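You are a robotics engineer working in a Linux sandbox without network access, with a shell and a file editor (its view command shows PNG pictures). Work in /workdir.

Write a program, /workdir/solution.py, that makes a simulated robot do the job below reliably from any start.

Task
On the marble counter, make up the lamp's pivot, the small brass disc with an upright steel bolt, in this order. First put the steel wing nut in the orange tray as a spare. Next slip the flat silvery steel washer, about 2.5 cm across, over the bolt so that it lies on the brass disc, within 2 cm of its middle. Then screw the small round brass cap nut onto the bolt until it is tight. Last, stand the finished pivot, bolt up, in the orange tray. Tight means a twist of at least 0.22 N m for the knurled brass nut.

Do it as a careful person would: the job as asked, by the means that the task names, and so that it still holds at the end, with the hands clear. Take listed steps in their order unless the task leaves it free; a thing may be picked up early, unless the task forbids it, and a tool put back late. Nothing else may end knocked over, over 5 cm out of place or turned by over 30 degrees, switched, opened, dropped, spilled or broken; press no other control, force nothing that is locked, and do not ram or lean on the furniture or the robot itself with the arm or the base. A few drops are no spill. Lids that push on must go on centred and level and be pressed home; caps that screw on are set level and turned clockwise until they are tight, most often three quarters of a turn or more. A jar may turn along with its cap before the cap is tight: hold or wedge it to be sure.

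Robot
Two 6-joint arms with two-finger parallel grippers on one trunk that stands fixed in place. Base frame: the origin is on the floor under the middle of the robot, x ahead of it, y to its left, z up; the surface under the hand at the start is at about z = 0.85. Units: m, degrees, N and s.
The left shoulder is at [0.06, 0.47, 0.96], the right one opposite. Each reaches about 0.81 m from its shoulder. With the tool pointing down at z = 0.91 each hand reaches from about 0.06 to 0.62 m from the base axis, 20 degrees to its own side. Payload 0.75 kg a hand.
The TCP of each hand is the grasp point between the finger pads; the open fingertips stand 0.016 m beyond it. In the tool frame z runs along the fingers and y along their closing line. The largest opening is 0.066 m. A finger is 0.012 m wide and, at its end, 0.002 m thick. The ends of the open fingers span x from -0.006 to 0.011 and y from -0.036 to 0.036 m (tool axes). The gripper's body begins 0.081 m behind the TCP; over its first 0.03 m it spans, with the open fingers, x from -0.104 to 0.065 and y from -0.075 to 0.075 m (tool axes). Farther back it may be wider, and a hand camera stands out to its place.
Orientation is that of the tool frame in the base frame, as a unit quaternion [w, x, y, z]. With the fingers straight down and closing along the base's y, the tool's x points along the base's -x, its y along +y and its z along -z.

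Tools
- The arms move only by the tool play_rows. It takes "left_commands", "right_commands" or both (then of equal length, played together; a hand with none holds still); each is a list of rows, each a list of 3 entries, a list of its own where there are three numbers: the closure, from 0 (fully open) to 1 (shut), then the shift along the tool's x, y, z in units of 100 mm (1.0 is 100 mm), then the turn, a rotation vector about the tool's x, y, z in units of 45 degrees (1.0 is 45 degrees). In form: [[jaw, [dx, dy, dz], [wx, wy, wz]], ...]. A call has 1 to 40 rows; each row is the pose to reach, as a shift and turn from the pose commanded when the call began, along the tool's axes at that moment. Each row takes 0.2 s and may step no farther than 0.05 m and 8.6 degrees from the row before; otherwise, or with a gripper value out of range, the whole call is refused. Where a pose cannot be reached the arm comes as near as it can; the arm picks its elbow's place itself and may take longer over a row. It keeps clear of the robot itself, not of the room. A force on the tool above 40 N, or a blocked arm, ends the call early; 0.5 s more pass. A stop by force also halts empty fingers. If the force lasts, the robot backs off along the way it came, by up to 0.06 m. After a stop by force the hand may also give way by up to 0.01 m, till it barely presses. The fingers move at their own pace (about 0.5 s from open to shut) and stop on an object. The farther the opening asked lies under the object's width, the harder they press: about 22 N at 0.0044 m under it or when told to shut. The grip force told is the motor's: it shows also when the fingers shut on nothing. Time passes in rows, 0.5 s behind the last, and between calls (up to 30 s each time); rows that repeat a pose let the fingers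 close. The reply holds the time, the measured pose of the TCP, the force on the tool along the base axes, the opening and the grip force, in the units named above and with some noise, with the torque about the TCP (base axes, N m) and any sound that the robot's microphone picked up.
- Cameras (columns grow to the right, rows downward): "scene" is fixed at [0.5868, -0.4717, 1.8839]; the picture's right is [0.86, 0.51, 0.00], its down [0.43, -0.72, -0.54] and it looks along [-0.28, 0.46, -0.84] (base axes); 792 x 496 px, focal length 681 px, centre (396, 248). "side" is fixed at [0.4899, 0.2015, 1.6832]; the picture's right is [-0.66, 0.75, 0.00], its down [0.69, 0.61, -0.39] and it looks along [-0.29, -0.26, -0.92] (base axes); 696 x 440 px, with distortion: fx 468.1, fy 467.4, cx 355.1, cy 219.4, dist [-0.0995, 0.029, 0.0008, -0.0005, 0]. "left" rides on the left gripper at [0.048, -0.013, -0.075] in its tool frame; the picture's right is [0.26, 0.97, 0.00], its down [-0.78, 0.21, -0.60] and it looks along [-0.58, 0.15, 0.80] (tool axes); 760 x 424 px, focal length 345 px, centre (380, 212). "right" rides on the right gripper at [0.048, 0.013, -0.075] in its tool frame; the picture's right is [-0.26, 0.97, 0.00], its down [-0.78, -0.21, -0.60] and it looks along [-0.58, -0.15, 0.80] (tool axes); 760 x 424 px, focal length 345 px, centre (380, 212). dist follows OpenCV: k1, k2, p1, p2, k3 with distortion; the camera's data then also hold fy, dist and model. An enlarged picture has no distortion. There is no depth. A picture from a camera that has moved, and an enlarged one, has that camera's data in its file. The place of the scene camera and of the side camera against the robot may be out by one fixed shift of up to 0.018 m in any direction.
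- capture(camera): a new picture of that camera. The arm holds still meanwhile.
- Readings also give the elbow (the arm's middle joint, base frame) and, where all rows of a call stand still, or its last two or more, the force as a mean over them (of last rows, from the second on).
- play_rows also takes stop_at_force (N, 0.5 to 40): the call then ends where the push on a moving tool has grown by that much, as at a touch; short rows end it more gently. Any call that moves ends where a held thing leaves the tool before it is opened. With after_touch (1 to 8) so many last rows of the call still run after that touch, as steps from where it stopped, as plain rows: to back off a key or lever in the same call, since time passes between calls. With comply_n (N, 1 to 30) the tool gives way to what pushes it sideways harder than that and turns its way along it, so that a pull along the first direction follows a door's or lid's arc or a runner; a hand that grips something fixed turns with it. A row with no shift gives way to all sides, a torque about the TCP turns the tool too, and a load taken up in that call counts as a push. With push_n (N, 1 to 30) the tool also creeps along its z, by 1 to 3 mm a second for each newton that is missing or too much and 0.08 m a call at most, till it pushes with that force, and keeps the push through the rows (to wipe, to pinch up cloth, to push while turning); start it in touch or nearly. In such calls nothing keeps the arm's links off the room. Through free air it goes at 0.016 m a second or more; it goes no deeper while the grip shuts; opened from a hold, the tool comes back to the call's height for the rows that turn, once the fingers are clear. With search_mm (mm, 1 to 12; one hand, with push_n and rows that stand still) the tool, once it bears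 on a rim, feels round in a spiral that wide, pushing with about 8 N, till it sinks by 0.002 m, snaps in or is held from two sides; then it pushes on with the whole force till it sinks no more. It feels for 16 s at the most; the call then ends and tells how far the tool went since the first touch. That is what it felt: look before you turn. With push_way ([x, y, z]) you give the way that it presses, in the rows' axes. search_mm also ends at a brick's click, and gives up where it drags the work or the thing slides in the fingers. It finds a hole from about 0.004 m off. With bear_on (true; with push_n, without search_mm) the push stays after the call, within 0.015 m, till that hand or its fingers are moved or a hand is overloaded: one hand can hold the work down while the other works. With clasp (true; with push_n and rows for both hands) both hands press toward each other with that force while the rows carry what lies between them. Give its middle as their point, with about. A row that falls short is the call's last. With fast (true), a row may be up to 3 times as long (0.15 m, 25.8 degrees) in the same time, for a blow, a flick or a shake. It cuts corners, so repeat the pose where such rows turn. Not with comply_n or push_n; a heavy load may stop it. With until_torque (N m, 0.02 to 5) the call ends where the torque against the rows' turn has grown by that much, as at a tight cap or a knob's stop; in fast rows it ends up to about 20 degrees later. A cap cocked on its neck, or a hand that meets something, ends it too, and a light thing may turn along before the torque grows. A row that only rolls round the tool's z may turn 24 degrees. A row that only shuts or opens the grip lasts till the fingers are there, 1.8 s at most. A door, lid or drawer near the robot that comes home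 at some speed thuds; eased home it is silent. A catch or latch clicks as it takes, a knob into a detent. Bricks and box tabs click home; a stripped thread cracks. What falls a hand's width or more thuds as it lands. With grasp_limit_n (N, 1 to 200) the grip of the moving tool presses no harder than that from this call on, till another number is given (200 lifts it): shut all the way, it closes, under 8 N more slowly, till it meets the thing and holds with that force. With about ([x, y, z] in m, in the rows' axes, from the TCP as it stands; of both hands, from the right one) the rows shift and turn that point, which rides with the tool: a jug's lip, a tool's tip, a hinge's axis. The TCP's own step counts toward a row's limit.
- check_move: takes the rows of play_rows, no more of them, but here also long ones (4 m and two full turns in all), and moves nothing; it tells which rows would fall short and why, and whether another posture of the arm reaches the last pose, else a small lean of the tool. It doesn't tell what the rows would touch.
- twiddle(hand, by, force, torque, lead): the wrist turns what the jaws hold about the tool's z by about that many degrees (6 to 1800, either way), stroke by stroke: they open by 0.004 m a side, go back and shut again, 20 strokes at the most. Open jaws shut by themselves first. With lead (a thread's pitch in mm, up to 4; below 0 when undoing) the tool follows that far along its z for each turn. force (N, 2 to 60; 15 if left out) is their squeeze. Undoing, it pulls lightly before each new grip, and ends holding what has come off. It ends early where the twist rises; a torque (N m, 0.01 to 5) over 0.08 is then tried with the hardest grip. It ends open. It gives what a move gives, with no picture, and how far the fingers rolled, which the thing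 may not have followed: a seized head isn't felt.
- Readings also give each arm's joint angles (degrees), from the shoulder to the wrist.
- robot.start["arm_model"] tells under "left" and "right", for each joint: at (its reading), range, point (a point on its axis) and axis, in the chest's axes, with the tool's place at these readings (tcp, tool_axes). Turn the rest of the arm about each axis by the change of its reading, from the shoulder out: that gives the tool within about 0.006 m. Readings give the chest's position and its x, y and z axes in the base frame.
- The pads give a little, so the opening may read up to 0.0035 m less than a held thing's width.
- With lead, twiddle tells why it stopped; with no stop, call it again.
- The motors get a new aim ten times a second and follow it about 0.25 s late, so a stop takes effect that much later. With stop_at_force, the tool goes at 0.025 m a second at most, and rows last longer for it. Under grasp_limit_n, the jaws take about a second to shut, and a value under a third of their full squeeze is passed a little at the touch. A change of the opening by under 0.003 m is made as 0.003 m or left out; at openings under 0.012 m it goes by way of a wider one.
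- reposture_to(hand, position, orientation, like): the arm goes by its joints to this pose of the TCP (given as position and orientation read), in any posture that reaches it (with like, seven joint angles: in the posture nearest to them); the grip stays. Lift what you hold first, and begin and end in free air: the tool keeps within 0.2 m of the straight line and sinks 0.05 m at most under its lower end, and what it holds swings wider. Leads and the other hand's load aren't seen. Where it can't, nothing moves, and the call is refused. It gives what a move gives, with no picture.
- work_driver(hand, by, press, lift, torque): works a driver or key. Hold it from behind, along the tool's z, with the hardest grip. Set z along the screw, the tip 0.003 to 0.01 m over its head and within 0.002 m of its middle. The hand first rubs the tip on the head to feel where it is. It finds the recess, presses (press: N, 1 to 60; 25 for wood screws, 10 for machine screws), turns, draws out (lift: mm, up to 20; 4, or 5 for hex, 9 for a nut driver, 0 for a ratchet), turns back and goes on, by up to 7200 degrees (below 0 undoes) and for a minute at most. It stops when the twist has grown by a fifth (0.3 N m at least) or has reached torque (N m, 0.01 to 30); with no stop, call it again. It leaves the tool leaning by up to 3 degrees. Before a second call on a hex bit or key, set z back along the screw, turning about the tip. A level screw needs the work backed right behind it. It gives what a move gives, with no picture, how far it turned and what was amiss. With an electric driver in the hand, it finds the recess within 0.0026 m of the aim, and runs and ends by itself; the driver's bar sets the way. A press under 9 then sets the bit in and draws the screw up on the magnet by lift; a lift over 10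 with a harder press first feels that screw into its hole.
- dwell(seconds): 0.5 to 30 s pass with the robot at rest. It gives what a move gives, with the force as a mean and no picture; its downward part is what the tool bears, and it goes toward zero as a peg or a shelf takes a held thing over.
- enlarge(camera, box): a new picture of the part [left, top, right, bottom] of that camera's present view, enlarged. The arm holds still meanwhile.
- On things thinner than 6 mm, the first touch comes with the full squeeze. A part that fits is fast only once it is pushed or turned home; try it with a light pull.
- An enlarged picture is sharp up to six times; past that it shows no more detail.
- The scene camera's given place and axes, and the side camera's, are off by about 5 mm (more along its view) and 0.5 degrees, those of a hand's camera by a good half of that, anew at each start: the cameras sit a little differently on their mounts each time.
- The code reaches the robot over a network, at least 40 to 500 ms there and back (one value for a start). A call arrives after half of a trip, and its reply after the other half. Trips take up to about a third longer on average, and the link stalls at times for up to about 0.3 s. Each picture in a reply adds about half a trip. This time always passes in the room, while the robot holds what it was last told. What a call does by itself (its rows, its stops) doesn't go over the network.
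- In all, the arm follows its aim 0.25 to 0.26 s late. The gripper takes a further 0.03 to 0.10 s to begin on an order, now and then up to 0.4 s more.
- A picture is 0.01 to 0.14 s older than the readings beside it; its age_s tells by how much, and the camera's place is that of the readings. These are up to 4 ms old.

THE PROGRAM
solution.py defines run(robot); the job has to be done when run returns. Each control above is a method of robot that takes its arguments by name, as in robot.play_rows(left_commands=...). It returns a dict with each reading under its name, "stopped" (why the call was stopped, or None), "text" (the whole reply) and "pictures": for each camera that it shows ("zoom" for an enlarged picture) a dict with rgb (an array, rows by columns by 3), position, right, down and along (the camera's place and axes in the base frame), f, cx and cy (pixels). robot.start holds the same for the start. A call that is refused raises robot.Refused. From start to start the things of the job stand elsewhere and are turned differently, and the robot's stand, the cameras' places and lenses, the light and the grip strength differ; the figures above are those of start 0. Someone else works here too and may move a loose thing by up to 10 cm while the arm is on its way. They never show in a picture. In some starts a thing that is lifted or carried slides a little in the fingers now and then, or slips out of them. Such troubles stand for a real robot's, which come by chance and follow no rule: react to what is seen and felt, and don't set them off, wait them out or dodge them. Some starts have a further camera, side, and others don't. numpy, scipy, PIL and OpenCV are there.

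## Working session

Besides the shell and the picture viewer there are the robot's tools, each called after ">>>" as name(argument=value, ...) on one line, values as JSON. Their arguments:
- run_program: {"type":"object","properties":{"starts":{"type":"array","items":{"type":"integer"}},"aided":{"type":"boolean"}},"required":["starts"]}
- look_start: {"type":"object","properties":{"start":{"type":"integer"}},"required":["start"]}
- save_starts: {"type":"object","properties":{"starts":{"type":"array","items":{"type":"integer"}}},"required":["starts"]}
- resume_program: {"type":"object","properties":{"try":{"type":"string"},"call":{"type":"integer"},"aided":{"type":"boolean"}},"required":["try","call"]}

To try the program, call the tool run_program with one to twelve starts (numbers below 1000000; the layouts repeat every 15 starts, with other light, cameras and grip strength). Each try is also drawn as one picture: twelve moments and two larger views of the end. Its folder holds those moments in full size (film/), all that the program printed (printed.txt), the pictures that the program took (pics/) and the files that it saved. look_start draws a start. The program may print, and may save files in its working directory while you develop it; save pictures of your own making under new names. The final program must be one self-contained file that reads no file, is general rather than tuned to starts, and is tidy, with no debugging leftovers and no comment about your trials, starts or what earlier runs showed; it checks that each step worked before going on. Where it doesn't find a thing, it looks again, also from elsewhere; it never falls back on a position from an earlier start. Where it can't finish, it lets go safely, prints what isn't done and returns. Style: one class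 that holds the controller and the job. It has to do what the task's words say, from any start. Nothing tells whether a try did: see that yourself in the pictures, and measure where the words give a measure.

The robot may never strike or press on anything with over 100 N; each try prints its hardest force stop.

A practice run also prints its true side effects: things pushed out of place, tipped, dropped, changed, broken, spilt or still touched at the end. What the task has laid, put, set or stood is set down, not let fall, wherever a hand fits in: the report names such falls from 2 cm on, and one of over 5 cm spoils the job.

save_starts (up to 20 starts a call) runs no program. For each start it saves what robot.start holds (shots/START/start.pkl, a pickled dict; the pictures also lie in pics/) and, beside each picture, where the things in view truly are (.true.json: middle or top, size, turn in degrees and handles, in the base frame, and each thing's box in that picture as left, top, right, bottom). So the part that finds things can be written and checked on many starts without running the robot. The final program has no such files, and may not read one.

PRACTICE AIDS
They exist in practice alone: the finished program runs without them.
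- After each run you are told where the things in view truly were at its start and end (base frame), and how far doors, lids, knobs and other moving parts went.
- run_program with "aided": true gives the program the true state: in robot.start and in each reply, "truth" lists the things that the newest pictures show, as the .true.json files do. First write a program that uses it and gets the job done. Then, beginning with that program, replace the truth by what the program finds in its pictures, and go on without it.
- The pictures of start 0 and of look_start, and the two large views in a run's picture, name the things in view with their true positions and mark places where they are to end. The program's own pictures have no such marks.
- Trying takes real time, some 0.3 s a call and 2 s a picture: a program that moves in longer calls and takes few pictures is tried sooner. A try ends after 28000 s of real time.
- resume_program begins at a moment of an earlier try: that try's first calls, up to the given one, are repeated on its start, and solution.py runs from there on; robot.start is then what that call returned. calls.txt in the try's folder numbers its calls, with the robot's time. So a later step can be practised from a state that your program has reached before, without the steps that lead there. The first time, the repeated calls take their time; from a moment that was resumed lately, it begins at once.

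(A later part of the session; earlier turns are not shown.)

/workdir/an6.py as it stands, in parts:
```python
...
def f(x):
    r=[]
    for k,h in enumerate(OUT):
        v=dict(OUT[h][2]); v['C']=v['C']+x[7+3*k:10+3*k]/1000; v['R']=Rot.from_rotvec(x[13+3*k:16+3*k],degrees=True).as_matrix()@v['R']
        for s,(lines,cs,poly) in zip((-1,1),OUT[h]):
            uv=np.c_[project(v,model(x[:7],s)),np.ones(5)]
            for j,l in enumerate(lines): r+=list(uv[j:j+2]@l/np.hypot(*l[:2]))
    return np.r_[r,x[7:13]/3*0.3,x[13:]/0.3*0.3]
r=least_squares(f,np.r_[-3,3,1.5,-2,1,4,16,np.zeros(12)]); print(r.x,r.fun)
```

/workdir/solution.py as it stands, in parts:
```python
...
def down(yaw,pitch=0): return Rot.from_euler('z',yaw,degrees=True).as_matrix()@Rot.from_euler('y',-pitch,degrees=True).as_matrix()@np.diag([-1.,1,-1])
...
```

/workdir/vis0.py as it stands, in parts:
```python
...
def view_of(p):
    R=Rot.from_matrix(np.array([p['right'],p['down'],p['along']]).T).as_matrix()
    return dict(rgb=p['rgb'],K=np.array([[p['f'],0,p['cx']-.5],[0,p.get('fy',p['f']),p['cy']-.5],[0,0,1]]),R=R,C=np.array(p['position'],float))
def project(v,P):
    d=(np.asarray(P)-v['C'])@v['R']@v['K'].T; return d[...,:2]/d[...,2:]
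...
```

>>> run_program(starts=[3], aided=true)

```text
start 3: the program ran to its end; ended at 113 s after 103 calls; force stops 0; side effects: none; picture: runs/005_start3/film.png
truly, at the start (base frame, m): wing nut middle [0.447, 0.071, 0.86], turned -148.0 degrees; orange sponge dish middle [0.332, -0.063, 0.861], turned 88.0 degrees; washer middle [0.367, 0.043, 0.851], turned -88.0 degrees; brass pivot disc middle [0.408, 0.17, 0.88], turned -119.0 degrees; orange sponge dish top [0.332, -0.063, 0.853], turned 88.0 degrees; knurled brass nut middle [0.33, 0.2, 0.859], turned -90.0 degrees; plywood offcut middle [0.303, -0.302, 0.856], turned -90.0 degrees; lamp arm middle [0.483, 0.338, 0.882], turned -172.0 degrees; lamp arm middle [0.473, 0.418, 0.882], turned -166.0 degrees; crumpled clear wrapper middle [0.6, 0.083, 0.854]; two-pin lamp plug middle [0.599, 0.257, 0.857], turned -90.0 degrees; wood block middle [0.666, 0.013, 0.861], turned -90.0 degrees; brass hub cover middle [0.652, 0.362, 0.913], turned -172.0 degrees
truly, at the end (base frame, m): wing nut middle [0.447, 0.071, 0.86], turned -148.0 degrees; orange sponge dish middle [0.332, -0.063, 0.861], turned 88.0 degrees; washer middle [0.367, 0.043, 0.851], turned -88.0 degrees; brass pivot disc middle [0.408, 0.17, 0.88], turned -119.0 degrees; orange sponge dish top [0.332, -0.063, 0.853], turned 88.0 degrees; knurled brass nut middle [0.33, 0.2, 0.859], turned -90.0 degrees; plywood offcut middle [0.303, -0.302, 0.856], turned -90.0 degrees; crumpled clear wrapper middle [0.6, 0.083, 0.854]; lamp arm middle [0.483, 0.338, 0.882], turned -172.0 degrees; two-pin lamp plug middle [0.599, 0.257, 0.857], turned -90.0 degrees; wood block middle [0.666, 0.013, 0.861], turned -90.0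 degrees; lamp arm middle [0.473, 0.418, 0.882], turned -166.0 degrees; long brown board middle [0.681, 0.25, 0.877], turned -75.0 degrees; brass hub cover middle [0.652, 0.362, 0.913], turned -172.0 degrees; pale wood strip middle [0.74, 0.185, 0.884], turned -77.0 degrees; black lamp lead middle [0.749, 0.295, 0.888]
1.0 [3.6 0.9 9.6] [-0.1  0.8 -3.3] [-1.3 -0.4 -4. ] [-1.8  0.1 -1.1] [-1.5 -0.3 -0. ] [-0.8  0.  -0. ] [ 0.5 -0.1  1.1] [ 1.  -0.6  1. ] [0.1 0.2 0. ]
1.0 [ 2.4 -0.4 -4.5] [ 2.1 -0.2 -4.7] [-1.7 -1.  -4.3] [-1.8 -1.  -0.2] [-1.5 -0.3 -0.1] [0.7 1.3 0.6] [1.4 1.5 0.9] [1.2 1.4 1.3] [ 0.2 -0.2 -0.5]
1.0 [ 0.1 -0.9 -3. ] [-0.5 -0.4 -4.2] [-0.6  1.2 -2.5] [-0.4  1.2 -2.2] [ 0.3  0.6 -0.8] [ 1.  -0.3  0.5] [ 1.2 -1.   2.6] [ 1. -1.  3.] [0.3 0.3 0.3]
1.0 [-1.  -2.   2.2] [-0.6 -1.4  1.5] [ 0.6  0.3 -0.2] [0.3 1.3 0.3] [-0.1  1.7  0.2] [-0.2  1.7  0.5] [ 0.4 -0.4  4. ] [ 0.5 -0.8  4.5] [0.4 0.5 0. ]
1.0 [0.8 1.3 4.2] [1.4 0.3 2.6] [-0.8 -0.4 -2.1] [-0.9 -0.4 -2.4] [-1.2 -0.2 -0.3] [-0.4 -0.9  2. ] [ 0.5 -0.1  1.1] [ 0.7 -0.1  1. ] [0.  0.1 0.4]
1.0 [ 0.7  0.4 -5. ] [-0.5  1.3 -7.2] [-0.1  0.6 -2.4] [-0.2 -0.2 -2. ] [ 0.2 -0.2 -1.7] [ 0.8 -1.3  0.1] [ 0.4 -0.7 -0.2] [ 0.1 -0.7 -0. ] [0.1 0.1 0. ]
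0.7 [ 1.2 -0.3 -0.3] [ 0.6  0.5 -2.9] [ 0.5  0.2 -3.8] [ 0.2  0.1 -3.8] [-0.2  0.5 -3.8] [-0.2  0.6 -0.7] [-0.4  0.4 -0.4] [-0.4  0.1  0.4] [-0.2 -0.2  0.1]
0.7 [ 0.3 -0.1  1.5] [-0.3 -0.8  1.1] [-0.2 -0.9  1.1] [-0.6 -0.3 -0.7] [-0.7 -0.2 -0.7] [-0.6 -0.1 -0.5] [ 0.2  0.3 -0.2] [0.3 0.5 0.2] [0.1 0.2 0. ]
0.7 [ 0.2 -2.1 10.4] [-0.4 -0.1  0.6] [ 0.4  0.1 -0. ] [-0.   0.7 -1.5] [-0.   0.8 -1.8] [-0.9  0.2 -2.1] [-0.3 -0.4 -0.7] [-0.  -0.6 -0.4] [ 0.3 -0.2 -0.1]
0.7 [-1.7 -0.5  1.3] [-0.2  0.7  1. ] [-0.   0.8 -0.4] [ 1.7 -0.2 -0.7] [ 1.7 -0.3 -1.1] [ 1.1  0.7 -2.6] [ 0.6  0.8 -3.1] [ 0.2  0.6 -3.2] [-0.1 -0.2  0. ]
0.7 [ 0.1 -1.   6.2] [-0.5 -0.2  3.1] [-0.2 -0.4  1.6] [-0.2  0.4  0.2] [-0.2  0.4 -0.1] [ 0.   0.3 -0.6] [ 0.   0.4 -0.8] [-0.4  0.6 -2.2] [-0.2 -0.2 -0.1]
0.7 [-0.7  0.  -0.5] [ 0.1  0.3 -0.4] [ 0.3  0.2 -0.3] [ 1.2 -0.9 -1. ] [ 0.9 -0.4 -2. ] [ 0.8 -0.3 -2.2] [ 0.7 -0.2 -2.3] [ 0.5  0.  -2.5] [-0.2  0.1  0. ]
```

```bash
cd /workdir; sed -i 's/np.r_\[-3,3,1.5,-2,1,4,16,np.zeros(12)\]/np.r_[7.5,-2.5,1.3,3,1,-3,16,np.zeros(12)],loss="soft_l1",f_scale=0.3/; s/zip((-1,1),OUT\[h\])/zip((-1,1) if h=="left" else (1,-1),OUT[h])/' an6.py; python3 an6.py | tail -3; python3 -c "
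import pickle
for s in range(20):
    d=pickle.load(open(f'shots/{s}/start.pkl','rb')); print(d['left_width'],d['right_width'],d['right_orientation'],end='; ')"
```

```text
 [ -0.48 -32.31  16.  ]]
[ 6.74 -3.35  1.43  2.61  2.13 -1.61 16.07  1.38  2.09 -3.69 -1.38 -2.74 -0.68  1.6   0.52  0.43 -1.27 -0.66 -0.22] [ 0.58  0.01 -0.04 -0.71  0.02 -0.03 -0.4   0.08  0.09  0.14  0.37 -0.8  -0.81  0.3   0.08 -0.57 -0.05  0.44 -1.64  0.14 -0.15  0.22 -0.58  0.27 -7.84 -0.17  0.86  0.03  0.15 -0.11  0.5   0.06  0.14
  0.21 -0.37 -0.14 -0.27 -0.07  1.6   0.52  0.43 -1.27 -0.66 -0.22]
0.0661 0.0661 [-0.003, 0.0, 1.0, -0.004]; 0.066 0.066 [-0.004, -0.001, 1.0, -0.005]; 0.066 0.066 [-0.002, 0.0, 1.0, -0.005]; 0.0659 0.0659 [-0.004, 0.0, 1.0, -0.006]; 0.066 0.066 [-0.003, -0.001, 1.0, -0.006]; 0.0659 0.0659 [-0.003, -0.001, 1.0, -0.005]; 0.0659 0.0659 [-0.003, 0.0, 1.0, -0.007]; 0.066 0.066 [-0.003, -0.001, 1.0, -0.002]; 0.066 0.066 [-0.003, -0.001, 1.0, -0.006]; 0.0661 0.0661 [-0.002, 0.0, 1.0, -0.005]; 0.0661 0.0661 [-0.003, -0.001, 1.0, -0.005]; 0.0659 0.0659 [-0.003, -0.002, 1.0, -0.005]; 0.066 0.066 [-0.003, -0.001, 1.0, -0.006]; 0.066 0.066 [-0.003, -0.001, 1.0, -0.005]; 0.0659 0.0659 [-0.003, 0.0, 1.0, -0.006]; 0.066 0.066 [-0.003, 0.0, 1.0, -0.004]; 0.066 0.066 [-0.003, 0.0, 1.0, -0.004]; 0.066 0.066 [-0.003, -0.001, 1.0, -0.004]; 0.0661 0.0661 [-0.003, -0.001, 1.0, -0.006]; 0.0661 0.0661 [-0.002, -0.001, 1.0, -0.005]; 
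```

```bash
cd /workdir; cat > an7.py <<'E'
from base_exp import *
from vis0 import *
np.set_printoptions(precision=2,suppress=True,linewidth=200)
def camR(h):
    s=1 if h=='left' else -1
    a=np.array([-0.5766,0.1528*s,0.8026]); r=np.array([0.2562*s,0.9666,0]); return Rot.from_matrix(np.array([r,np.cross(a,r),a]).T).as_matrix(),np.array([0.0482,-0.0128*s,-0.0745])
def model(m,s):
    xa,xb,t,dxo,dyo,dxi,dyi,zb=m
    return np.array([[xa+dxo,s*(33+t+dyo),6],[xa,s*(33+t),16],[xa,s*33,16],[xb,s*33,zb],[xb+dxi,s*(33+dyi),-4]])/1000
def pts(m):
    A=[];B=[];S=[]
    for s in (-1,1):
        P=model(m,s)
        for j in (0,2,3):
            for u in np.linspace(.15,.85,10): A.append(P[j]+(P[j+1]-P[j])*u); B.append(A[-1]+(P[j+1]-P[j])*0.01*s)
    return np.array(A),np.array(B)
def samp(g,P): return cv2.remap(g,P[...,0].astype(np.float32),P[...,1].astype(np.float32),cv2.INTER_LINEAR)
m=np.array([7,-3,1.4,3,1.5,-4,0,16.])
D=[]
for s in range(20):
    d=pickle.load(open(f'shots/{s}/start.pkl','rb'))
    for h in ('left','right'):
        v=view_of(d['pictures'][h]); v['R'],v['C']=camR(h); D.append([v,v['rgb'].astype(np.float32).max(2),None,np.zeros(3)])
def vv(v,o,w): return dict(v,C=v['C']+o/1000,R=Rot.from_rotvec(w,degrees=True).as_matrix()@v['R'])
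for it in range(3):
    A,B=pts(m); O=[]
    for e in D:
        v,g,o,w=e
        t=project(v,B)-project(v,A); t/=np.linalg.norm(t,axis=1)[:,None]; n=np.c_[-t[:,1],t[:,0]]
        if o is None:
            G=np.mgrid[-9:9.1:.7,-9:9.1:.7,-9:9.1:1.5].reshape(3,-1).T
            uv=project(v,A[None]-G[:,None]/1000); lg=np.log(g+10); sc=np.clip(samp(lg,uv+2.5*n)-samp(lg,uv-2.5*n),-1,1).mean(1); o=e[2]=G[sc.argmax()]
        uv=project(vv(v,o,w),A); of=np.arange(-4,4.01,.05); pr=samp(g,uv[:,None]+of[None,:,None]*n[:,None])**1.0
        k=np.argmin(abs(pr-(pr[:,:1]+pr[:,-1:])/2),1); ok=(pr[:,-1]-pr[:,0]>60)
        O.append((uv+of[k][:,None]*n,n,ok))
    N=len(D)
    def f(x):
        A,_=pts(x[:8]); y=x[8:].reshape(N,6)
        return np.concatenate([(((project(vv(e[0],y[i,:3],y[i,3:]),A)-O[i][0])*O[i][1]).sum(1)[O[i][2]])/0.3 for i,e in enumerate(D)]+[(y/[2.5,2.5,2.5,.25,.25,.25]).ravel()])
    r=least_squares(f,np.r_[m,np.concatenate([np.r_[e[2],e[3]] for e in D])],loss='soft_l1',max_nfev=12)
    m=r.x[:8]; y=r.x[8:].reshape(N,6)
    for e,a in zip(D,y): e[2],e[3]=a[:3],a[3:]
    print(m,np.median(abs(r.fun))*0.3,y.mean(0),y.std(0),abs(y).max(0))
E
python3 an7.py
```

```text
[ 6.82 -3.32  1.54  2.84  1.79 -5.31  1.07 16.65] 0.16205408921361245 [-1.29  0.03 -0.45 -0.04 -0.07  0.06] [2.52 1.84 2.69 0.19 0.11 0.19] [6.11 4.8  5.16 0.35 0.27 0.38]
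[ 6.45 -3.32  2.25  2.43  3.05 -6.75  1.8  16.02] 0.09352255370213076 [-1.26  0.06 -0.78 -0.03 -0.1   0.08] [2.51 1.82 2.72 0.11 0.1  0.17] [5.87 4.63 6.1  0.23 0.36 0.49]
[ 8.08 -1.59  2.62  2.22  3.7  -7.03  1.92 16.03] 0.08655808149874676 [ 0.26  0.04 -0.85 -0.03  0.03  0.07] [2.48 1.79 2.77 0.12 0.25 0.16] [5.95 4.48 6.26 0.33 1.08 0.49]
```

```bash
cd /workdir; df -h . | tail -1; mkdir -p src; cat > src/10_geometry.py <<'E'
import itertools

import cv2
import numpy as np
from scipy.spatial.transform import Rotation

MM = 0.001
HANDS = ("left", "right")
JOINTS = [0, 1, 3, 4, 5, 6]             # the third reading belongs to no real joint
UP = np.array([0.0, 0.0, 1.0])
OPENING = 66 * MM
TIP = np.array([2.8, 0.0, 16.0]) * MM   # middle between the fingertips, tool frame
MAP_CORNER = np.array([0.12, -0.34])
MAP_SIZE = (1160, 1600)
MAP_STEP = 0.5 * MM


# ---------------------------------------------------------------- poses

def pose(rotation=np.eye(3), position=(0, 0, 0)):
    result = np.eye(4)
    result[:3, :3], result[:3, 3] = rotation, position
    return result


def turn(vector):
    """Rotation matrix of a rotation vector in degrees."""
    return Rotation.from_rotvec(np.asarray(vector, float), degrees=True).as_matrix()


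def turn_of(rotation):
    return Rotation.from_matrix(rotation).as_rotvec(degrees=True)


def carry(frame, points):
    return np.asarray(points) @ frame[:3, :3].T + frame[:3, 3]


def shifted(frame, shift):
    return pose(frame[:3, :3], frame[:3, 3] + shift)


def pointing(yaw, pitch=0.0, roll=0.0):
    """Tool axes: fingers down, leaning by pitch toward the heading yaw, camera behind them."""
    return turn([0, 0, yaw]) @ turn([0, -pitch, 0]) @ turn([roll, 0, 0]) @ np.diag([-1.0, 1.0, -1.0])


def tips_at(point, axes):
    """The TCP pose that puts the middle of the fingertips at a point."""
    return pose(axes, np.asarray(point) - axes @ TIP)


def path(start, goal, stride=0.03, swing=8.0):
    """Evenly spaced poses from start (left out) to goal."""
    shift = goal[:3, 3] - start[:3, 3]
    spin = turn_of(goal[:3, :3] @ start[:3, :3].T)
    count = int(max(np.linalg.norm(shift) / stride, np.linalg.norm(spin) / swing)) + 1
    return [pose(turn(spin * k / count) @ start[:3, :3], start[:3, 3] + shift * k / count)
            for k in range(1, count + 1)]


# ---------------------------------------------------------------- pictures
# A view is a dict: rgb, the camera matrix K and the camera's pose T in the counter frame.

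def camera_pose(picture):
    axes = np.array([picture["right"], picture["down"], picture["along"]]).T
    return pose(Rotation.from_matrix(axes).as_matrix(), picture["position"])


def view_of(picture, frame):
    matrix = np.array([[picture["f"], 0, picture["cx"] - 0.5],
                       [0, picture.get("fy", picture["f"]), picture["cy"] - 0.5],
                       [0, 0, 1]])
    rgb = np.ascontiguousarray(picture["rgb"])
    if picture.get("dist") is not None:
        rgb = cv2.undistort(rgb, matrix, np.asarray(picture["dist"], float))
    return {"rgb": rgb, "K": matrix, "T": frame}


def project(view, points):
    rays = (np.asarray(points) - view["T"][:3, 3]) @ view["T"][:3, :3] @ view["K"].T
    return rays[..., :2] / np.maximum(rays[..., 2:], 1e-6)


def on_plane(view, pixels, height=0.0):
    """Where the rays of the pixels meet a level plane."""
    rays = np.c_[pixels, np.ones(len(pixels))] @ np.linalg.inv(view["K"]).T @ view["T"][:3, :3].T
    return view["T"][:3, 3] + rays * (height - view["T"][2, 3]) / rays[:, 2:]


def from_above(view, image, corner, size, height=0.0):
    """An image of the view redrawn on a level grid: columns along x, rows along y."""
    grid = np.c_[np.eye(3)[:, :2] * MAP_STEP, np.r_[corner, height] - view["T"][:3, 3]]
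    warp = view["K"] @ view["T"][:3, :3].T @ grid
    flat = cv2.warpPerspective(image, warp, size, flags=cv2.INTER_LINEAR | cv2.WARP_INVERSE_MAP)
    depth = np.add.outer(warp[2, 1] * np.arange(size[1]), warp[2, 0] * np.arange(size[0])) + warp[2, 2]
    flat[depth <= 0] = 0
    return flat


def sample(image, pixels):
    pixels = np.clip(pixels, -9, 9999).astype(np.float32)
    return cv2.remap(image, pixels[..., 0], pixels[..., 1], cv2.INTER_LINEAR)


def blur(image, sigma):
    return cv2.GaussianBlur(image.astype(np.float32), (0, 0), sigma)


# ---------------------------------------------------------------- the marble's pattern

def pattern(view, corner, size):
    """The marble's fine pattern seen from above, evened out in contrast, and where it is valid."""
    rgb = blur(view["rgb"], 0.7)
    high, low = rgb.max(2), rgb.min(2)
    marble = (high > 0.35 * np.percentile(high, 95)) & (low > 0.55 * high) & (low < 250)
    marble = cv2.erode(marble.astype(np.float32), np.ones((5, 5)), borderValue=0)
    grey = from_above(view, np.log(0.4 * rgb[..., 1] + 0.6 * rgb[..., 2] + 5), corner, size)
    valid = (from_above(view, marble, corner, size) > 0.99).astype(np.float32)

    def mean(image, sigma):
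        return blur(image * valid, sigma) / (blur(valid, sigma) + 1e-4)

    detail = mean(grey, 1.2) - mean(grey, 6)
    return valid * detail / np.sqrt(mean(detail ** 2, 10) + 0.008 ** 2), valid


def consistent(first, second, tolerance):
    """The point pairs that one homography explains."""
    if len(first) >= 12:
        _, keep = cv2.findHomography(first, second, cv2.RANSAC, tolerance)
        if keep is not None and keep.sum() >= 12:
            return first[keep.ravel() > 0], second[keep.ravel() > 0]
    return np.zeros((0, 2)), np.zeros((0, 2))


def keypoints(detail, valid):
    image = np.clip(128 + 50 * cv2.pyrDown(detail), 0, 255).astype(np.uint8)
    points, features = cv2.SIFT_create(3000).detectAndCompute(image, (cv2.pyrDown(valid) > 0.99).astype(np.uint8))
    return 2 * np.array([point.pt for point in points]).reshape(-1, 2), features


def rough_matches(first, second):
    """Like places in two sets of keypoints, however these are turned or shifted."""
    pairs = np.zeros((0, 2), int)
    if min(len(first[0]), len(second[0])) > 12:
        found = cv2.BFMatcher().knnMatch(first[1], second[1], k=2)
        pairs = np.array([(a.queryIdx, a.trainIdx) for a, b in found if a.distance < 0.8 * b.distance], int)
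    a, b = first[0][pairs.reshape(-1, 2)[:, 0]], second[0][pairs.reshape(-1, 2)[:, 1]]
    near = np.linalg.norm(a - b, axis=1) < 0.15 / MAP_STEP
    return consistent(a[near], b[near], 3.0)


def fine_matches(first, second, reach, half=16, spacing=20):
    """Like places in two patterns that lie within reach (pixels) of each other."""
    shared = cv2.blur(first[1] * second[1], (2 * half + 1, 2 * half + 1))
    edge = half + reach
    pairs = []
    for y, x in np.argwhere(shared[edge:-edge:spacing, edge:-edge:spacing] > 0.75) * spacing + edge:
        likeness = cv2.matchTemplate(second[0][y - edge:y + edge + 1, x - edge:x + edge + 1],
                                     first[0][y - half:y + half + 1, x - half:x + half + 1], cv2.TM_CCOEFF_NORMED)
        _, peak, _, (i, j) = cv2.minMaxLoc(likeness)
        if 0.5 < peak < 0.9999 and 0 < min(i, j) and max(i, j) < 2 * reach:
            before, after = likeness[[j, j - 1], [i - 1, i]], likeness[[j, j + 1], [i + 1, i]]
            fine = (before - after) / (2 * (before + after - 2 * peak) - 1e-9)
            pairs.append((x, y, x + i - reach + fine[0], y + j - reach + fine[1]))
    pairs = np.array(pairs, float).reshape(-1, 4)
    return consistent(pairs[:, :2], pairs[:, 2:], 1.0)


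def plane_motion(view, pixels):
    """The pixels' places on the counter, their change with the camera's pose, and their coarseness."""
    places = on_plane(view, pixels)
    rays = places - view["T"][:3, 3]
    motion = np.concatenate([np.broadcast_to(np.eye(3), (len(rays), 3, 3)),
                             np.cross(np.eye(3), rays[:, None]).transpose(0, 2, 1) * np.pi / 180], axis=2)
    slide = motion[:, :2] - (rays[:, :2] / rays[:, 2:])[:, :, None] * motion[:, 2:]
    coarse = (rays ** 2).sum(1) / np.abs(rays[:, 2]) / view["K"][0, 0]
    return places[:, :2], slide, 0.08 * MM + 0.15 * coarse


def nudged(frame, step):
    return pose(turn(step[3:6]) @ frame[:3, :3], frame[:3, 3] + step[:3])


def robust_rows(slide, gap, noise):
    """Least-squares rows for gaps of a given noise, with outliers weighted down."""
    size = np.linalg.norm(gap, axis=1) / noise
    weight = 1 / noise / np.sqrt(1 + (size / max(1.0, 1.5 * np.median(size))) ** 2)
    return (slide * weight[:, None, None]).reshape(-1, slide.shape[2]), (gap * weight[:, None]).ravel()


def adjust(views, read, ties):
    """Move the cameras, from near their read poses, until tied pixels show the same places."""
    count = len(views)
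    trust = np.tile([1 / (6 * MM)] * 3 + [1 / 4.0] * 3, count)
    height = np.tile([0, 0, 1e6, 0, 0, 0], count)
    for _ in range(12):
        drift = np.concatenate([np.r_[view["T"][:3, 3] - frame[:3, 3], turn_of(view["T"][:3, :3] @ frame[:3, :3].T)]
                                for view, frame in zip(views, read)])
        normal = np.diag(trust ** 2) + np.outer(height, height)
        pull = normal @ drift
        for a, b, pixels_a, pixels_b in ties:
            place_a, slide_a, noise_a = plane_motion(views[a], pixels_a)
            place_b, slide_b, noise_b = plane_motion(views[b], pixels_b)
            rows, gap = robust_rows(np.concatenate([slide_a, -slide_b], axis=2), place_a - place_b,
                                    np.hypot(noise_a, noise_b))
            slots = np.r_[6 * a:6 * a + 6, 6 * b:6 * b + 6]
            normal[np.ix_(slots, slots)] += rows.T @ rows
            pull[slots] += rows.T @ gap
        for view, step in zip(views, np.linalg.solve(normal, -pull).reshape(-1, 6)):
            view["T"] = nudged(view["T"], step)


def grid_places(cells, corner):
    return np.c_[cells * MAP_STEP + corner, np.zeros(len(cells))]


def tie_together(views):
    """Find the true poses of overlapping views of the marble; return the views that are tied in."""
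    read = [view["T"] for view in views]
    ties = []
    for rough in (True, False):
        patterns = [pattern(view, MAP_CORNER, MAP_SIZE) for view in views]
        points = [keypoints(*each) for each in patterns] if rough else None
        ties = []
        for a, b in itertools.combinations(range(len(views)), 2):
            cells = rough_matches(points[a], points[b]) if rough else fine_matches(patterns[a], patterns[b], 6)
            if len(cells[0]):
                ties.append((a, b, project(views[a], grid_places(cells[0], MAP_CORNER)),
                             project(views[b], grid_places(cells[1], MAP_CORNER))))
        adjust(views, read, ties)
    return [view for k, view in enumerate(views) if any(k in tie[:2] for tie in ties)]


def mosaic(views):
    """One pattern of the whole counter; sharper views count for more."""
    total, weights = np.zeros((2,) + MAP_SIZE[::-1], np.float32)
    x, y = (MAP_CORNER[k] + MAP_STEP * np.arange(MAP_SIZE[k]) for k in (0, 1))
    for view in views:
        detail, valid = pattern(view, MAP_CORNER, MAP_SIZE)
        eye = view["T"][:3, 3]
        coarse = (np.add.outer((y - eye[1]) ** 2, (x - eye[0]) ** 2) + eye[2] ** 2) / eye[2] / view["K"][0, 0]
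        weight = valid / (0.5 + coarse / MM) ** 2
        total += weight * detail
        weights += weight
    return total / (weights + 1e-6), (weights > 0).astype(np.float32)


def locate_camera(view, marble):
    """Correct the view's pose by the map of the marble; tell whether that worked."""
    guess = view["T"]
    eye, ahead = guess[:3, 3], guess[:2, 2] / max(np.linalg.norm(guess[:2, 2]), 0.3)
    side = int(np.clip(2.2 * eye[2], 0.28, 0.45) / MAP_STEP)
    middle = (eye[:2] + ahead * max(0.6 * eye[2], 0.1) - MAP_CORNER) / MAP_STEP
    x, y = np.clip(middle - side / 2, 0, np.array(MAP_SIZE) - side).astype(int)
    corner = MAP_CORNER + MAP_STEP * np.array([x, y])
    known = [layer[y:y + side, x:x + side] for layer in marble]

    def improve(match):
        seen, mapped = match(pattern(view, corner, (side, side)))
        if not len(seen):
            return None
        pixels, targets = project(view, grid_places(seen, corner)), grid_places(mapped, corner)[:, :2]
        trust = np.diag([1 / (5 * MM)] * 3 + [1 / 2.0] * 3)
        for _ in range(6):
            places, slide, noise = plane_motion(view, pixels)
            rows, gap = robust_rows(slide, places - targets, noise)
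            drift = np.r_[view["T"][:3, 3] - eye, turn_of(view["T"][:3, :3] @ guess[:3, :3].T)]
            step = np.linalg.lstsq(np.vstack([rows, trust]), -np.r_[gap, trust @ drift], rcond=None)[0]
            view["T"] = nudged(view["T"], step)
        if np.median(np.linalg.norm(places - targets, axis=1) / noise) > 1.5:
            return None
        return np.median(np.linalg.norm(seen - mapped, axis=1))

    for match in (lambda seen: fine_matches(seen, known, 12),
                  lambda seen: rough_matches(keypoints(*seen), keypoints(*known))):
        moved = improve(match)
        if moved is not None and (moved < 1.5 or improve(lambda seen: fine_matches(seen, known, 4)) is not None):
            return True
        view["T"] = guess
    return False


# ---------------------------------------------------------------- the fingers

def mount_by_fingers(view, width):
    """The camera's true pose in the tool frame, from the dark fingertips; and how clear they were."""
    points, ahead = [], []
    for side in (-1, 1):
        corners = np.array([[10.5, 4.2, 6], [7.7, 1.4, 16], [7.7, 0, 16], [-2.1, 0, 16], [-9.1, 1.9, -4]]) * MM
        corners[:, 1] = side * (corners[:, 1] + width / 2)
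        for k in (0, 2, 3):
            edge = corners[k + 1] - corners[k]
            points += [corners[k] + edge * part for part in np.linspace(0.1, 0.9 if k == 2 else 0.5, 12)]
            ahead += [edge * 0.01 * side] * 12
    points = np.array(points)
    along = project(view, points + ahead) - project(view, points)
    outward = along[:, ::-1] * [-1, 1] / np.linalg.norm(along, axis=1)[:, None]
    light = np.minimum(view["rgb"].max(2) / np.percentile(view["rgb"].max(2), 80), 0.8)
    offset, clear = np.zeros(3), 0.0
    for step, count in ((0.9 * MM, 12), (0.3 * MM, 5), (0.08 * MM, 6)):
        gap = max(1.0, step * view["K"][0, 0] / 0.1)
        offsets = offset + step * np.array(list(itertools.product(range(-count, count + 1), repeat=3)))
        pixels = project(view, points - offsets[:, None])
        smooth = blur(light, gap * 0.6)
        scores = (sample(smooth, pixels + gap * outward) - sample(smooth, pixels - gap * outward)).mean(1)
        offset, clear = offsets[scores.argmax()], scores.max()
    return shifted(view["T"], offset), clear

E
cat > src/30_arm.py <<'E'

class PivotJob:
    """Controls both arms and does the job. Poses are in the counter frame unless called read."""

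    def __init__(self, robot):
        self.robot = robot
        self.state = robot.start
        self.aim = {hand: self.read(hand) for hand in HANDS}
        self.jaw = dict.fromkeys(HANDS, 0.0)
        self.error = {hand: pose(position=(0, 0, -0.85)) for hand in HANDS}
        self.read_mount, self.mount = {}, {}
        self.marble = None
        self.things = {}

    # ------------------------------------------------------------ the arms

    def call(self, tool, **arguments):
        reply = getattr(self.robot, tool)(**arguments)
        if "left_position" in reply:
            self.state = reply
        return reply

    def read(self, hand):
        w, x, y, z = self.state[hand + "_orientation"]
        return pose(Rotation.from_quat([x, y, z, w]).as_matrix(), self.state[hand + "_position"])

    def corrected(self, hand, read):
        error = self.error[hand]
        return pose(error[:3, :3] @ read[:3, :3], read[:3, 3] + error[:3, 3])

    def as_read(self, hand, frame):
        error = self.error[hand]
        return pose(error[:3, :3].T @ frame[:3, :3], frame[:3, 3] - error[:3, 3])

    def where(self, hand):
        return self.corrected(hand, self.read(hand))

    def tips(self, hand):
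        return carry(self.where(hand), TIP)

    def width(self, hand):
        return self.state[hand + "_width"]

    def play(self, hand, aims, **options):
        """Send read poses as rows; return the last reply."""
        for first in range(0, len(aims), 40):
            batch = aims[first:first + 40]
            steps = [np.linalg.inv(self.aim[hand]) @ aim for aim in batch]
            rows = [[self.jaw[hand], (step[:3, 3] * 10).tolist(), (turn_of(step[:3, :3]) / 45).tolist()]
                    for step in steps]
            reply = self.call("play_rows", **{hand + "_commands": rows}, **options)
            self.aim[hand] = batch[-1]
            if reply["stopped"] or "out of reach" in reply["text"]:
                self.aim[hand] = self.read(hand)
                break
        return reply

    def glide(self, hand, goal, stride=0.03):
        """Go straight to about a pose; the soft joints leave the tool some millimetres off."""
        for _ in range(3):
            aims = path(self.aim[hand], self.as_read(hand, goal), stride)
            if not self.play(hand, aims + aims[-1:] * 2)["stopped"]:
                return True
            stride /= 2
        return False

    def nudge(self, hand, shift, spin=(0, 0, 0), stride=0.01):
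        """Move the aim on from where it is, so that the joints' lag is kept."""
        aims = path(self.aim[hand], nudged(self.aim[hand], np.r_[shift, spin]), stride)
        return self.play(hand, aims + aims[-1:])

    def miss(self, hand, goal):
        """The shift of the fingertips and the turn that are still lacking."""
        now = self.where(hand)
        return carry(goal, TIP) - carry(now, TIP), turn_of(goal[:3, :3] @ now[:3, :3].T)

    def settle(self, hand, goal, across=0.6 * MM, height=2 * MM, tries=10):
        """Work the tool onto a pose against the joints' friction; tell whether it got there."""
        for attempt in range(tries + 1):
            shift, spin = self.miss(hand, goal)
            if np.linalg.norm(shift[:2]) < across and abs(shift[2]) < height and np.linalg.norm(spin) < 0.8:
                return True
            if attempt < tries:
                self.nudge(hand, shift - np.clip(0.3 * shift, -2 * MM, 2 * MM), spin - np.clip(0.5 * spin, -0.4, 0.4))
        return False

    def set_opening(self, hand, opening):
        self.jaw[hand] = float(np.clip(1 - opening / OPENING, 0, 1))
        self.play(hand, [self.aim[hand]] * 2)

    # ------------------------------------------------------------ looking

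    def hand_view(self, hand, picture):
        read = camera_pose(picture) @ np.linalg.inv(self.read_mount[hand])
        return dict(view_of(picture, self.corrected(hand, read) @ self.mount[hand]), hand=hand, read=read)

    def learn_error(self, view):
        """Take the gap between a located view and its readings as that hand's present error."""
        hand, read = view["hand"], view["read"]
        true = view["T"] @ np.linalg.inv(self.mount[hand])
        self.error[hand] = pose(true[:3, :3] @ read[:3, :3].T, true[:3, 3] - read[:3, 3])

    def capture(self, hand):
        return self.hand_view(hand, self.call("capture", camera=hand)["pictures"][hand])

    def enlarge(self, camera, middle, zoom):
        rows, columns = self.robot.start["pictures"][camera]["rgb"].shape[:2]
        half = np.array([columns, rows]) / 2 / zoom
        middle = np.clip(middle, half, [columns, rows] - half)
        box = [int(round(value)) for value in np.r_[middle - half, middle + half]]
        return self.call("enlarge", camera=camera, box=box)["pictures"]["zoom"]

    def look(self, hand):
        """A picture from a hand, which also tells where that hand truly is."""
        view = self.capture(hand)
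        view["located"] = locate_camera(view, self.marble)
        if view["located"]:
            self.learn_error(view)
        return view

    def close_up(self, view, point, span):
        """An enlarged view of what lies within span around a point of a hand's present view."""
        depth = (point - view["T"][:3, 3]) @ view["T"][:3, 2]
        zoom = np.clip(view["rgb"].shape[0] * depth / (view["K"][0, 0] * span), 1.2, 6)
        return self.hand_view(view["hand"], self.enlarge(view["hand"], project(view, point), zoom))

    def find_mount(self, hand):
        """Measure how the camera sits against the fingertips; tell how clearly they showed."""
        wide = self.robot.start["pictures"][hand]
        picture = self.enlarge(hand, [wide["cx"], wide["cy"] - 0.16 * wide["f"]], 2.0)
        read_mount = np.linalg.inv(self.read(hand)) @ camera_pose(picture)
        mount, clear = mount_by_fingers(view_of(picture, read_mount), self.width(hand))
        return clear, read_mount, mount

    def survey(self):
        """Photograph the counter from both hands, map the marble and return the located views."""
        stations = [("right", 0.29, -0.16, 0), ("left", 0.29, 0.03, -15), ("left", 0.29, 0.12, -5),
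                    ("left", 0.29, 0.22, 0), ("right", 0.29, -0.04, 15)]
        shots, mounts = [], {hand: [] for hand in HANDS}
        for hand, x, y, yaw in stations:
            self.glide(hand, pose(pointing(yaw, -8), (x, y, 0.18)))
            mounts[hand].append(self.find_mount(hand))
            wide = self.call("capture", camera=hand)["pictures"][hand]
            tiles = [self.enlarge(hand, [wide["cx"], wide["cy"] * row], 2.0) for row in (0.5, 1.3)]
            shots.append((hand, wide, tiles))
        for hand in HANDS:
            print(hand, [(round(float(c), 2), np.round((m - r)[:3, 3] / MM, 1), np.round(r[:3, 3] / MM, 1)) for c, r, m in mounts[hand]])
            _, self.read_mount[hand], self.mount[hand] = max(mounts[hand], key=lambda each: each[0])
        views = tie_together([dict(self.hand_view(hand, wide), tiles=tiles) for hand, wide, tiles in shots])
        self.marble = mosaic(views)
        for view in list(views):
            self.learn_error(view)
            print(view["hand"], np.round((self.error[view["hand"]][:3, 3] + [0, 0, .85]) / MM, 1), np.round(turn_of(self.error[view["hand"]][:3, :3]), 2))
            for tile in view["tiles"]:
                views.append(self.hand_view(view["hand"], tile))
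                t = views[-1]["T"]
                print('   ', locate_camera(views[-1], self.marble), np.round((views[-1]["T"] - t)[:3, 3] / MM, 1))
        self.marble = mosaic(views)
        return views
E
cat > src/90_debug.py <<'E'


import pickle, time as _time, traceback
np.set_printoptions(precision=2, suppress=True, linewidth=220)
_LOG = []
def _strip(o):
    return dict(o, pictures={c: {k: v for k, v in p.items() if k != 'rgb'} for c, p in o['pictures'].items()})
_call = PivotJob.call
def _logged(self, tool, **k):
    if not _LOG: _LOG.append(('start', {}, _strip(self.robot.start)))
    o = _call(self, tool, **k); _LOG.append((tool, k, _strip(o)))
    extra = [l for l in o['text'].split('\n') if not l.startswith(('clock', 'left_', 'right_', 'chest', 'left joints', 'right joints', 'taken', 'stops so far')) and 'times; it has' not in l]
    if extra: print('   [%d %s]' % (len(_LOG) - 1, tool), ' | '.join(extra)[:400])
    return o
PivotJob.call = _logged
def truth(job, name):
    for t in job.state.get('truth', []):
        if name in t['name'] and 'centre' in t: return {k: v for k, v in t.items() if k not in ('name', 'size', 'box')}
_run = run
def run(robot):
    import io, contextlib
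    buf = io.StringIO(); t0 = _time.time()
    with contextlib.redirect_stdout(buf):
        try: _run(robot)
        except Exception: print(traceback.format_exc())
    open('out.txt', 'w').write(buf.getvalue() + 'real time %.0f\n' % (_time.time() - t0))
    pickle.dump(_LOG, open('log.pkl', 'wb'))
E
cat > replay.py <<'E'
import pickle,glob,cv2,json,numpy as np
class Replay:
    class Refused(Exception): pass
    def __init__(s,d):
        s.L=pickle.load(open(d+'/log.pkl','rb')); s.i=0
        F=sorted(glob.glob(d+'/pics/*.png'),key=lambda f:int(f.split('/')[-1].split('_')[0])); s.files={}
        F=[f for f in F if not f.split('/')[-1].startswith('000')]
        for i,(n,k,o) in enumerate(s.L):
            for c in o['pictures']: s.files[i,c]=d+'/pics/000_%s.png'%c if i==0 else F.pop(0)
        s.start=s.get(0)
    def get(s,i):
        o=s.L[i][2]
        return dict(o,pictures={c:dict(p,rgb=cv2.imread(s.files[i,c])[:,:,::-1].copy()) for c,p in o['pictures'].items()})
    def __getattr__(s,n):
        def f(**k):
            s.i+=1; assert s.L[s.i][0]==n,(s.i,n,s.L[s.i][0]); return s.get(s.i)
        return f
E
cat > src/x_exp.py <<'E'

def run(robot):
    j = PivotJob(robot); j.survey()
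E
cat src/10_geometry.py src/30_arm.py src/x_exp.py src/90_debug.py > solution.py
```

```text
/dev/vda        252G  1.7G   80G   3% /
```

>>> run_program(starts=[0,2,4,7,10,13], aided=true)

```text
start 0: the program ran to its end; ended at 17 s after 25 calls; force stops 0; side effects: none; picture: runs/006_start0/film.png
truly, at the start (base frame, m): wing nut middle [0.332, 0.106, 0.86], turned 119.0 degrees; orange sponge dish middle [0.351, -0.04, 0.861], turned 51.0 degrees; washer middle [0.429, 0.06, 0.851], turned 166.0 degrees; brass pivot disc middle [0.451, 0.174, 0.88], turned 18.0 degrees; orange sponge dish top [0.351, -0.04, 0.853], turned 51.0 degrees; knurled brass nut middle [0.38, 0.2, 0.859], turned -90.0 degrees; lamp arm middle [0.533, 0.338, 0.882], turned -172.0 degrees; plywood offcut middle [0.353, -0.302, 0.856], turned -90.0 degrees; lamp arm middle [0.523, 0.418, 0.882], turned -166.0 degrees; two-pin lamp plug middle [0.649, 0.256, 0.857], turned -90.0 degrees; crumpled clear wrapper middle [0.65, 0.083, 0.854]; brass hub cover middle [0.702, 0.362, 0.913], turned -172.0 degrees; long brown board middle [0.731, 0.25, 0.877], turned -75.0 degrees; white carrier bag middle [0.485, 0.599, 0.877]
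truly, at the end (base frame, m): wing nut middle [0.332, 0.106, 0.86], turned 119.0 degrees; orange sponge dish middle [0.351, -0.04, 0.861], turned 51.0 degrees; washer middle [0.429, 0.06, 0.851], turned 166.0 degrees; brass pivot disc middle [0.451, 0.174, 0.88], turned 18.0 degrees; orange sponge dish top [0.351, -0.04, 0.853], turned 51.0 degrees; knurled brass nut middle [0.38, 0.2, 0.859], turned -90.0 degrees; plywood offcut middle [0.353, -0.302, 0.856], turned -90.0 degrees; lamp arm middle [0.533, 0.338, 0.882], turned -172.0 degrees; lamp arm middle [0.523, 0.418, 0.882], turned -166.0 degrees; two-pin lamp plug middle [0.649, 0.256, 0.857], turned -90.0 degrees; crumpled clear wrapper middle [0.65, 0.083, 0.854]

start 2: the program ran to its end; ended at 18 s after 25 calls; force stops 0; side effects: none; picture: runs/006_start2/film.png
truly, at the start (base frame, m): wing nut middle [0.328, -0.04, 0.86], turned -89.0 degrees; orange sponge dish middle [0.464, -0.086, 0.861], turned -105.0 degrees; washer middle [0.432, 0.075, 0.851], turned -77.0 degrees; brass pivot disc middle [0.478, 0.142, 0.88], turned -9.0 degrees; orange sponge dish top [0.464, -0.086, 0.853], turned -105.0 degrees; knurled brass nut middle [0.38, 0.15, 0.859], turned -90.0 degrees; plywood offcut middle [0.353, -0.352, 0.856], turned -90.0 degrees; lamp arm middle [0.533, 0.288, 0.882], turned -172.0 degrees; lamp arm middle [0.523, 0.368, 0.882], turned -166.0 degrees; crumpled clear wrapper middle [0.65, 0.033, 0.854]
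truly, at the end (base frame, m): wing nut middle [0.328, -0.04, 0.86], turned -89.0 degrees; orange sponge dish middle [0.464, -0.086, 0.861], turned -105.0 degrees; washer middle [0.432, 0.075, 0.851], turned -77.0 degrees; brass pivot disc middle [0.478, 0.142, 0.88], turned -9.0 degrees; orange sponge dish top [0.464, -0.086, 0.853], turned -105.0 degrees; knurled brass nut middle [0.38, 0.15, 0.859], turned -90.0 degrees; lamp arm middle [0.533, 0.288, 0.882], turned -172.0 degrees; lamp arm middle [0.523, 0.368, 0.882], turned -166.0 degrees; plywood offcut middle [0.353, -0.352, 0.856], turned -90.0 degrees; two-pin lamp plug middle [0.649, 0.206, 0.857], turned -90.0 degrees; white carrier bag middle [0.485, 0.549, 0.877]; crumpled clear wrapper middle [0.65, 0.033, 0.854]; brass hub cover middle [0.702, 0.312, 0.913], turned -172.0 degrees

start 4: the program ran to its end; ended at 22 s after 25 calls; force stops 0; side effects: none; picture: runs/006_start4/film.png
truly, at the start (base frame, m): wing nut middle [0.291, 0.191, 0.86], turned -35.0 degrees; orange sponge dish middle [0.4, 0.016, 0.861], turned 178.0 degrees; washer middle [0.27, 0.118, 0.851], turned -120.0 degrees; brass pivot disc middle [0.39, 0.142, 0.88], turned 141.0 degrees; orange sponge dish top [0.4, 0.016, 0.853], turned 178.0 degrees; knurled brass nut middle [0.33, 0.25, 0.859], turned -90.0 degrees; plywood offcut middle [0.303, -0.252, 0.856], turned -90.0 degrees; lamp arm middle [0.483, 0.388, 0.882], turned -172.0 degrees; lamp arm middle [0.473, 0.468, 0.882], turned -166.0 degrees; two-pin lamp plug middle [0.599, 0.307, 0.857], turned -90.0 degrees; crumpled clear wrapper middle [0.6, 0.133, 0.854]; brass hub cover middle [0.652, 0.412, 0.913], turned -172.0 degrees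; wood block middle [0.666, 0.063, 0.861], turned -90.0 degrees; long brown board middle [0.681, 0.3, 0.877], turned -75.0 degrees
truly, at the end (base frame, m): wing nut middle [0.291, 0.191, 0.86], turned -35.0 degrees; orange sponge dish middle [0.4, 0.016, 0.861], turned 178.0 degrees; washer middle [0.27, 0.118, 0.851], turned -120.0 degrees; brass pivot disc middle [0.39, 0.142, 0.88], turned 141.0 degrees; orange sponge dish top [0.4, 0.016, 0.853], turned 178.0 degrees; knurled brass nut middle [0.33, 0.25, 0.859], turned -90.0 degrees; plywood offcut middle [0.303, -0.252, 0.856], turned -90.0 degrees; lamp arm middle [0.483, 0.388, 0.882], turned -172.0 degrees; lamp arm middle [0.473, 0.468, 0.882], turned -166.0 degrees; two-pin lamp plug middle [0.599, 0.307, 0.857], turned -90.0 degrees; crumpled clear wrapper middle [0.6, 0.133, 0.854]; wood block middle [0.666, 0.063, 0.861], turned -90.0 degrees; long brown board middle [0.681, 0.3, 0.877], turned -75.0 degrees; brass hub cover middle [0.652, 0.412, 0.913], turned -172.0 degrees; heat gun plug middle [0.35, 0.232, 0.6], turned -180.0 degrees

start 7: the program ran to its end; ended at 25 s after 25 calls; force stops 0; side effects: none; picture: runs/006_start7/film.png
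truly, at the start (base frame, m): wing nut middle [0.286, -0.004, 0.86], turned -164.0 degrees; orange sponge dish middle [0.394, 0.049, 0.861], turned -168.0 degrees; washer middle [0.287, 0.198, 0.851], turned 174.0 degrees; brass pivot disc middle [0.357, 0.166, 0.88], turned -177.0 degrees; orange sponge dish top [0.394, 0.049, 0.853], turned -168.0 degrees; lamp arm middle [0.483, 0.388, 0.882], turned -172.0 degrees; lamp arm middle [0.473, 0.468, 0.882], turned -166.0 degrees; knurled brass nut middle [0.33, 0.25, 0.859], turned -90.0 degrees; plywood offcut middle [0.303, -0.252, 0.856], turned -90.0 degrees; brass hub cover middle [0.652, 0.412, 0.913], turned -172.0 degrees; two-pin lamp plug middle [0.599, 0.307, 0.857], turned -90.0 degrees; mixer tap spout middle [0.729, -0.38, 1.12], turned to 0.0 degrees (shut 0.0, open 60.0); sanding block middle [0.35, -0.791, 0.856], turned -90.0 degrees; white carrier bag middle [0.435, 0.649, 0.877]; long brown board middle [0.681, 0.3, 0.877], turned -75.0 degrees; crumpled clear wrapper middle [0.6, 0.133, 0.854]
truly, at the end (base frame, m): wing nut middle [0.286, -0.004, 0.86], turned -164.0 degrees; orange sponge dish middle [0.394, 0.049, 0.861], turned -168.0 degrees; washer middle [0.287, 0.198, 0.851], turned 174.0 degrees; brass pivot disc middle [0.357, 0.166, 0.88], turned -177.0 degrees; orange sponge dish top [0.394, 0.049, 0.853], turned -168.0 degrees; knurled brass nut middle [0.33, 0.25, 0.859], turned -90.0 degrees; plywood offcut middle [0.303, -0.252, 0.856], turned -90.0 degrees; lamp arm middle [0.483, 0.388, 0.882], turned -172.0 degrees; lamp arm middle [0.473, 0.468, 0.882], turned -166.0 degrees; crumpled clear wrapper middle [0.6, 0.133, 0.854]; two-pin lamp plug middle [0.599, 0.307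, 0.857], turned -90.0 degrees; wood block middle [0.666, 0.063, 0.861], turned -90.0 degrees; long brown board middle [0.681, 0.3, 0.877], turned -75.0 degrees; brass hub cover middle [0.652, 0.412, 0.913], turned -172.0 degrees
truly, parts that move: mixer tap spout turns from 0 (shut) to 60 (open) degrees: 0 at the start, 0 to 0 on the way, 0 at the end

start 10: the program ran to its end; ended at 16 s after 25 calls; force stops 0; side effects: none; picture: runs/006_start10/film.png
truly, at the start (base frame, m): wing nut middle [0.469, 0.02, 0.86], turned -163.0 degrees; orange sponge dish middle [0.362, -0.136, 0.861], turned 95.0 degrees; washer middle [0.327, 0.099, 0.851], turned -135.0 degrees; brass pivot disc middle [0.454, 0.099, 0.88], turned -40.0 degrees; orange sponge dish top [0.362, -0.136, 0.853], turned 95.0 degrees; knurled brass nut middle [0.38, 0.15, 0.859], turned -90.0 degrees; plywood offcut middle [0.353, -0.352, 0.856], turned -90.0 degrees; lamp arm middle [0.533, 0.288, 0.882], turned -172.0 degrees; crumpled clear wrapper middle [0.65, 0.033, 0.854]; lamp arm middle [0.523, 0.368, 0.882], turned -166.0 degrees; wood block middle [0.716, -0.037, 0.861], turned -90.0 degrees
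truly, at the end (base frame, m): wing nut middle [0.469, 0.02, 0.86], turned -163.0 degrees; orange sponge dish middle [0.362, -0.136, 0.861], turned 95.0 degrees; washer middle [0.327, 0.099, 0.851], turned -135.0 degrees; brass pivot disc middle [0.454, 0.099, 0.88], turned -40.0 degrees; orange sponge dish top [0.362, -0.136, 0.853], turned 95.0 degrees; knurled brass nut middle [0.38, 0.15, 0.859], turned -90.0 degrees; lamp arm middle [0.533, 0.288, 0.882], turned -172.0 degrees; lamp arm middle [0.523, 0.368, 0.882], turned -166.0 degrees; plywood offcut middle [0.353, -0.352, 0.856], turned -90.0 degrees; two-pin lamp plug middle [0.649, 0.206, 0.857], turned -90.0 degrees; white carrier bag middle [0.485, 0.549, 0.877]; crumpled clear wrapper middle [0.65, 0.033, 0.854]

start 13: the program ran to its end; ended at 15 s after 25 calls; force stops 0; side effects: none; picture: runs/006_start13/film.png
truly, at the start (base frame, m): wing nut middle [0.27, 0.162, 0.86], turned 109.0 degrees; orange sponge dish middle [0.38, -0.039, 0.861], turned -94.0 degrees; washer middle [0.265, 0.094, 0.851], turned 12.0 degrees; brass pivot disc middle [0.344, 0.123, 0.88], turned -33.0 degrees; orange sponge dish top [0.38, -0.039, 0.853], turned -94.0 degrees; knurled brass nut middle [0.33, 0.25, 0.859], turned -90.0 degrees; lamp arm middle [0.483, 0.388, 0.882], turned -172.0 degrees; plywood offcut middle [0.303, -0.252, 0.856], turned -90.0 degrees; lamp arm middle [0.473, 0.468, 0.882], turned -166.0 degrees; two-pin lamp plug middle [0.599, 0.306, 0.857], turned -90.0 degrees; crumpled clear wrapper middle [0.6, 0.133, 0.854]; brass hub cover middle [0.652, 0.412, 0.913], turned -172.0 degrees; long brown board middle [0.681, 0.3, 0.877], turned -75.0 degrees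; wood block middle [0.666, 0.063, 0.861], turned -90.0 degrees
truly, at the end (base frame, m): wing nut middle [0.27, 0.162, 0.86], turned 109.0 degrees; orange sponge dish middle [0.38, -0.039, 0.861], turned -94.0 degrees; washer middle [0.265, 0.094, 0.851], turned 12.0 degrees; brass pivot disc middle [0.344, 0.123, 0.88], turned -33.0 degrees; orange sponge dish top [0.38, -0.039, 0.853], turned -94.0 degrees; knurled brass nut middle [0.33, 0.25, 0.859], turned -90.0 degrees; plywood offcut middle [0.303, -0.252, 0.856], turned -90.0 degrees; lamp arm middle [0.483, 0.388, 0.882], turned -172.0 degrees; lamp arm middle [0.473, 0.468, 0.882], turned -166.0 degrees; two-pin lamp plug middle [0.599, 0.306, 0.857], turned -90.0 degrees; crumpled clear wrapper middle [0.6, 0.133, 0.854]; wood block middle [0.666, 0.063, 0.861], turned -90.0 degrees; long brown board middle [0.681, 0.3, 0.877], turned -75.0 degrees; brass hub cover middle [0.652, 0.412, 0.913], turned -172.0 degrees
```

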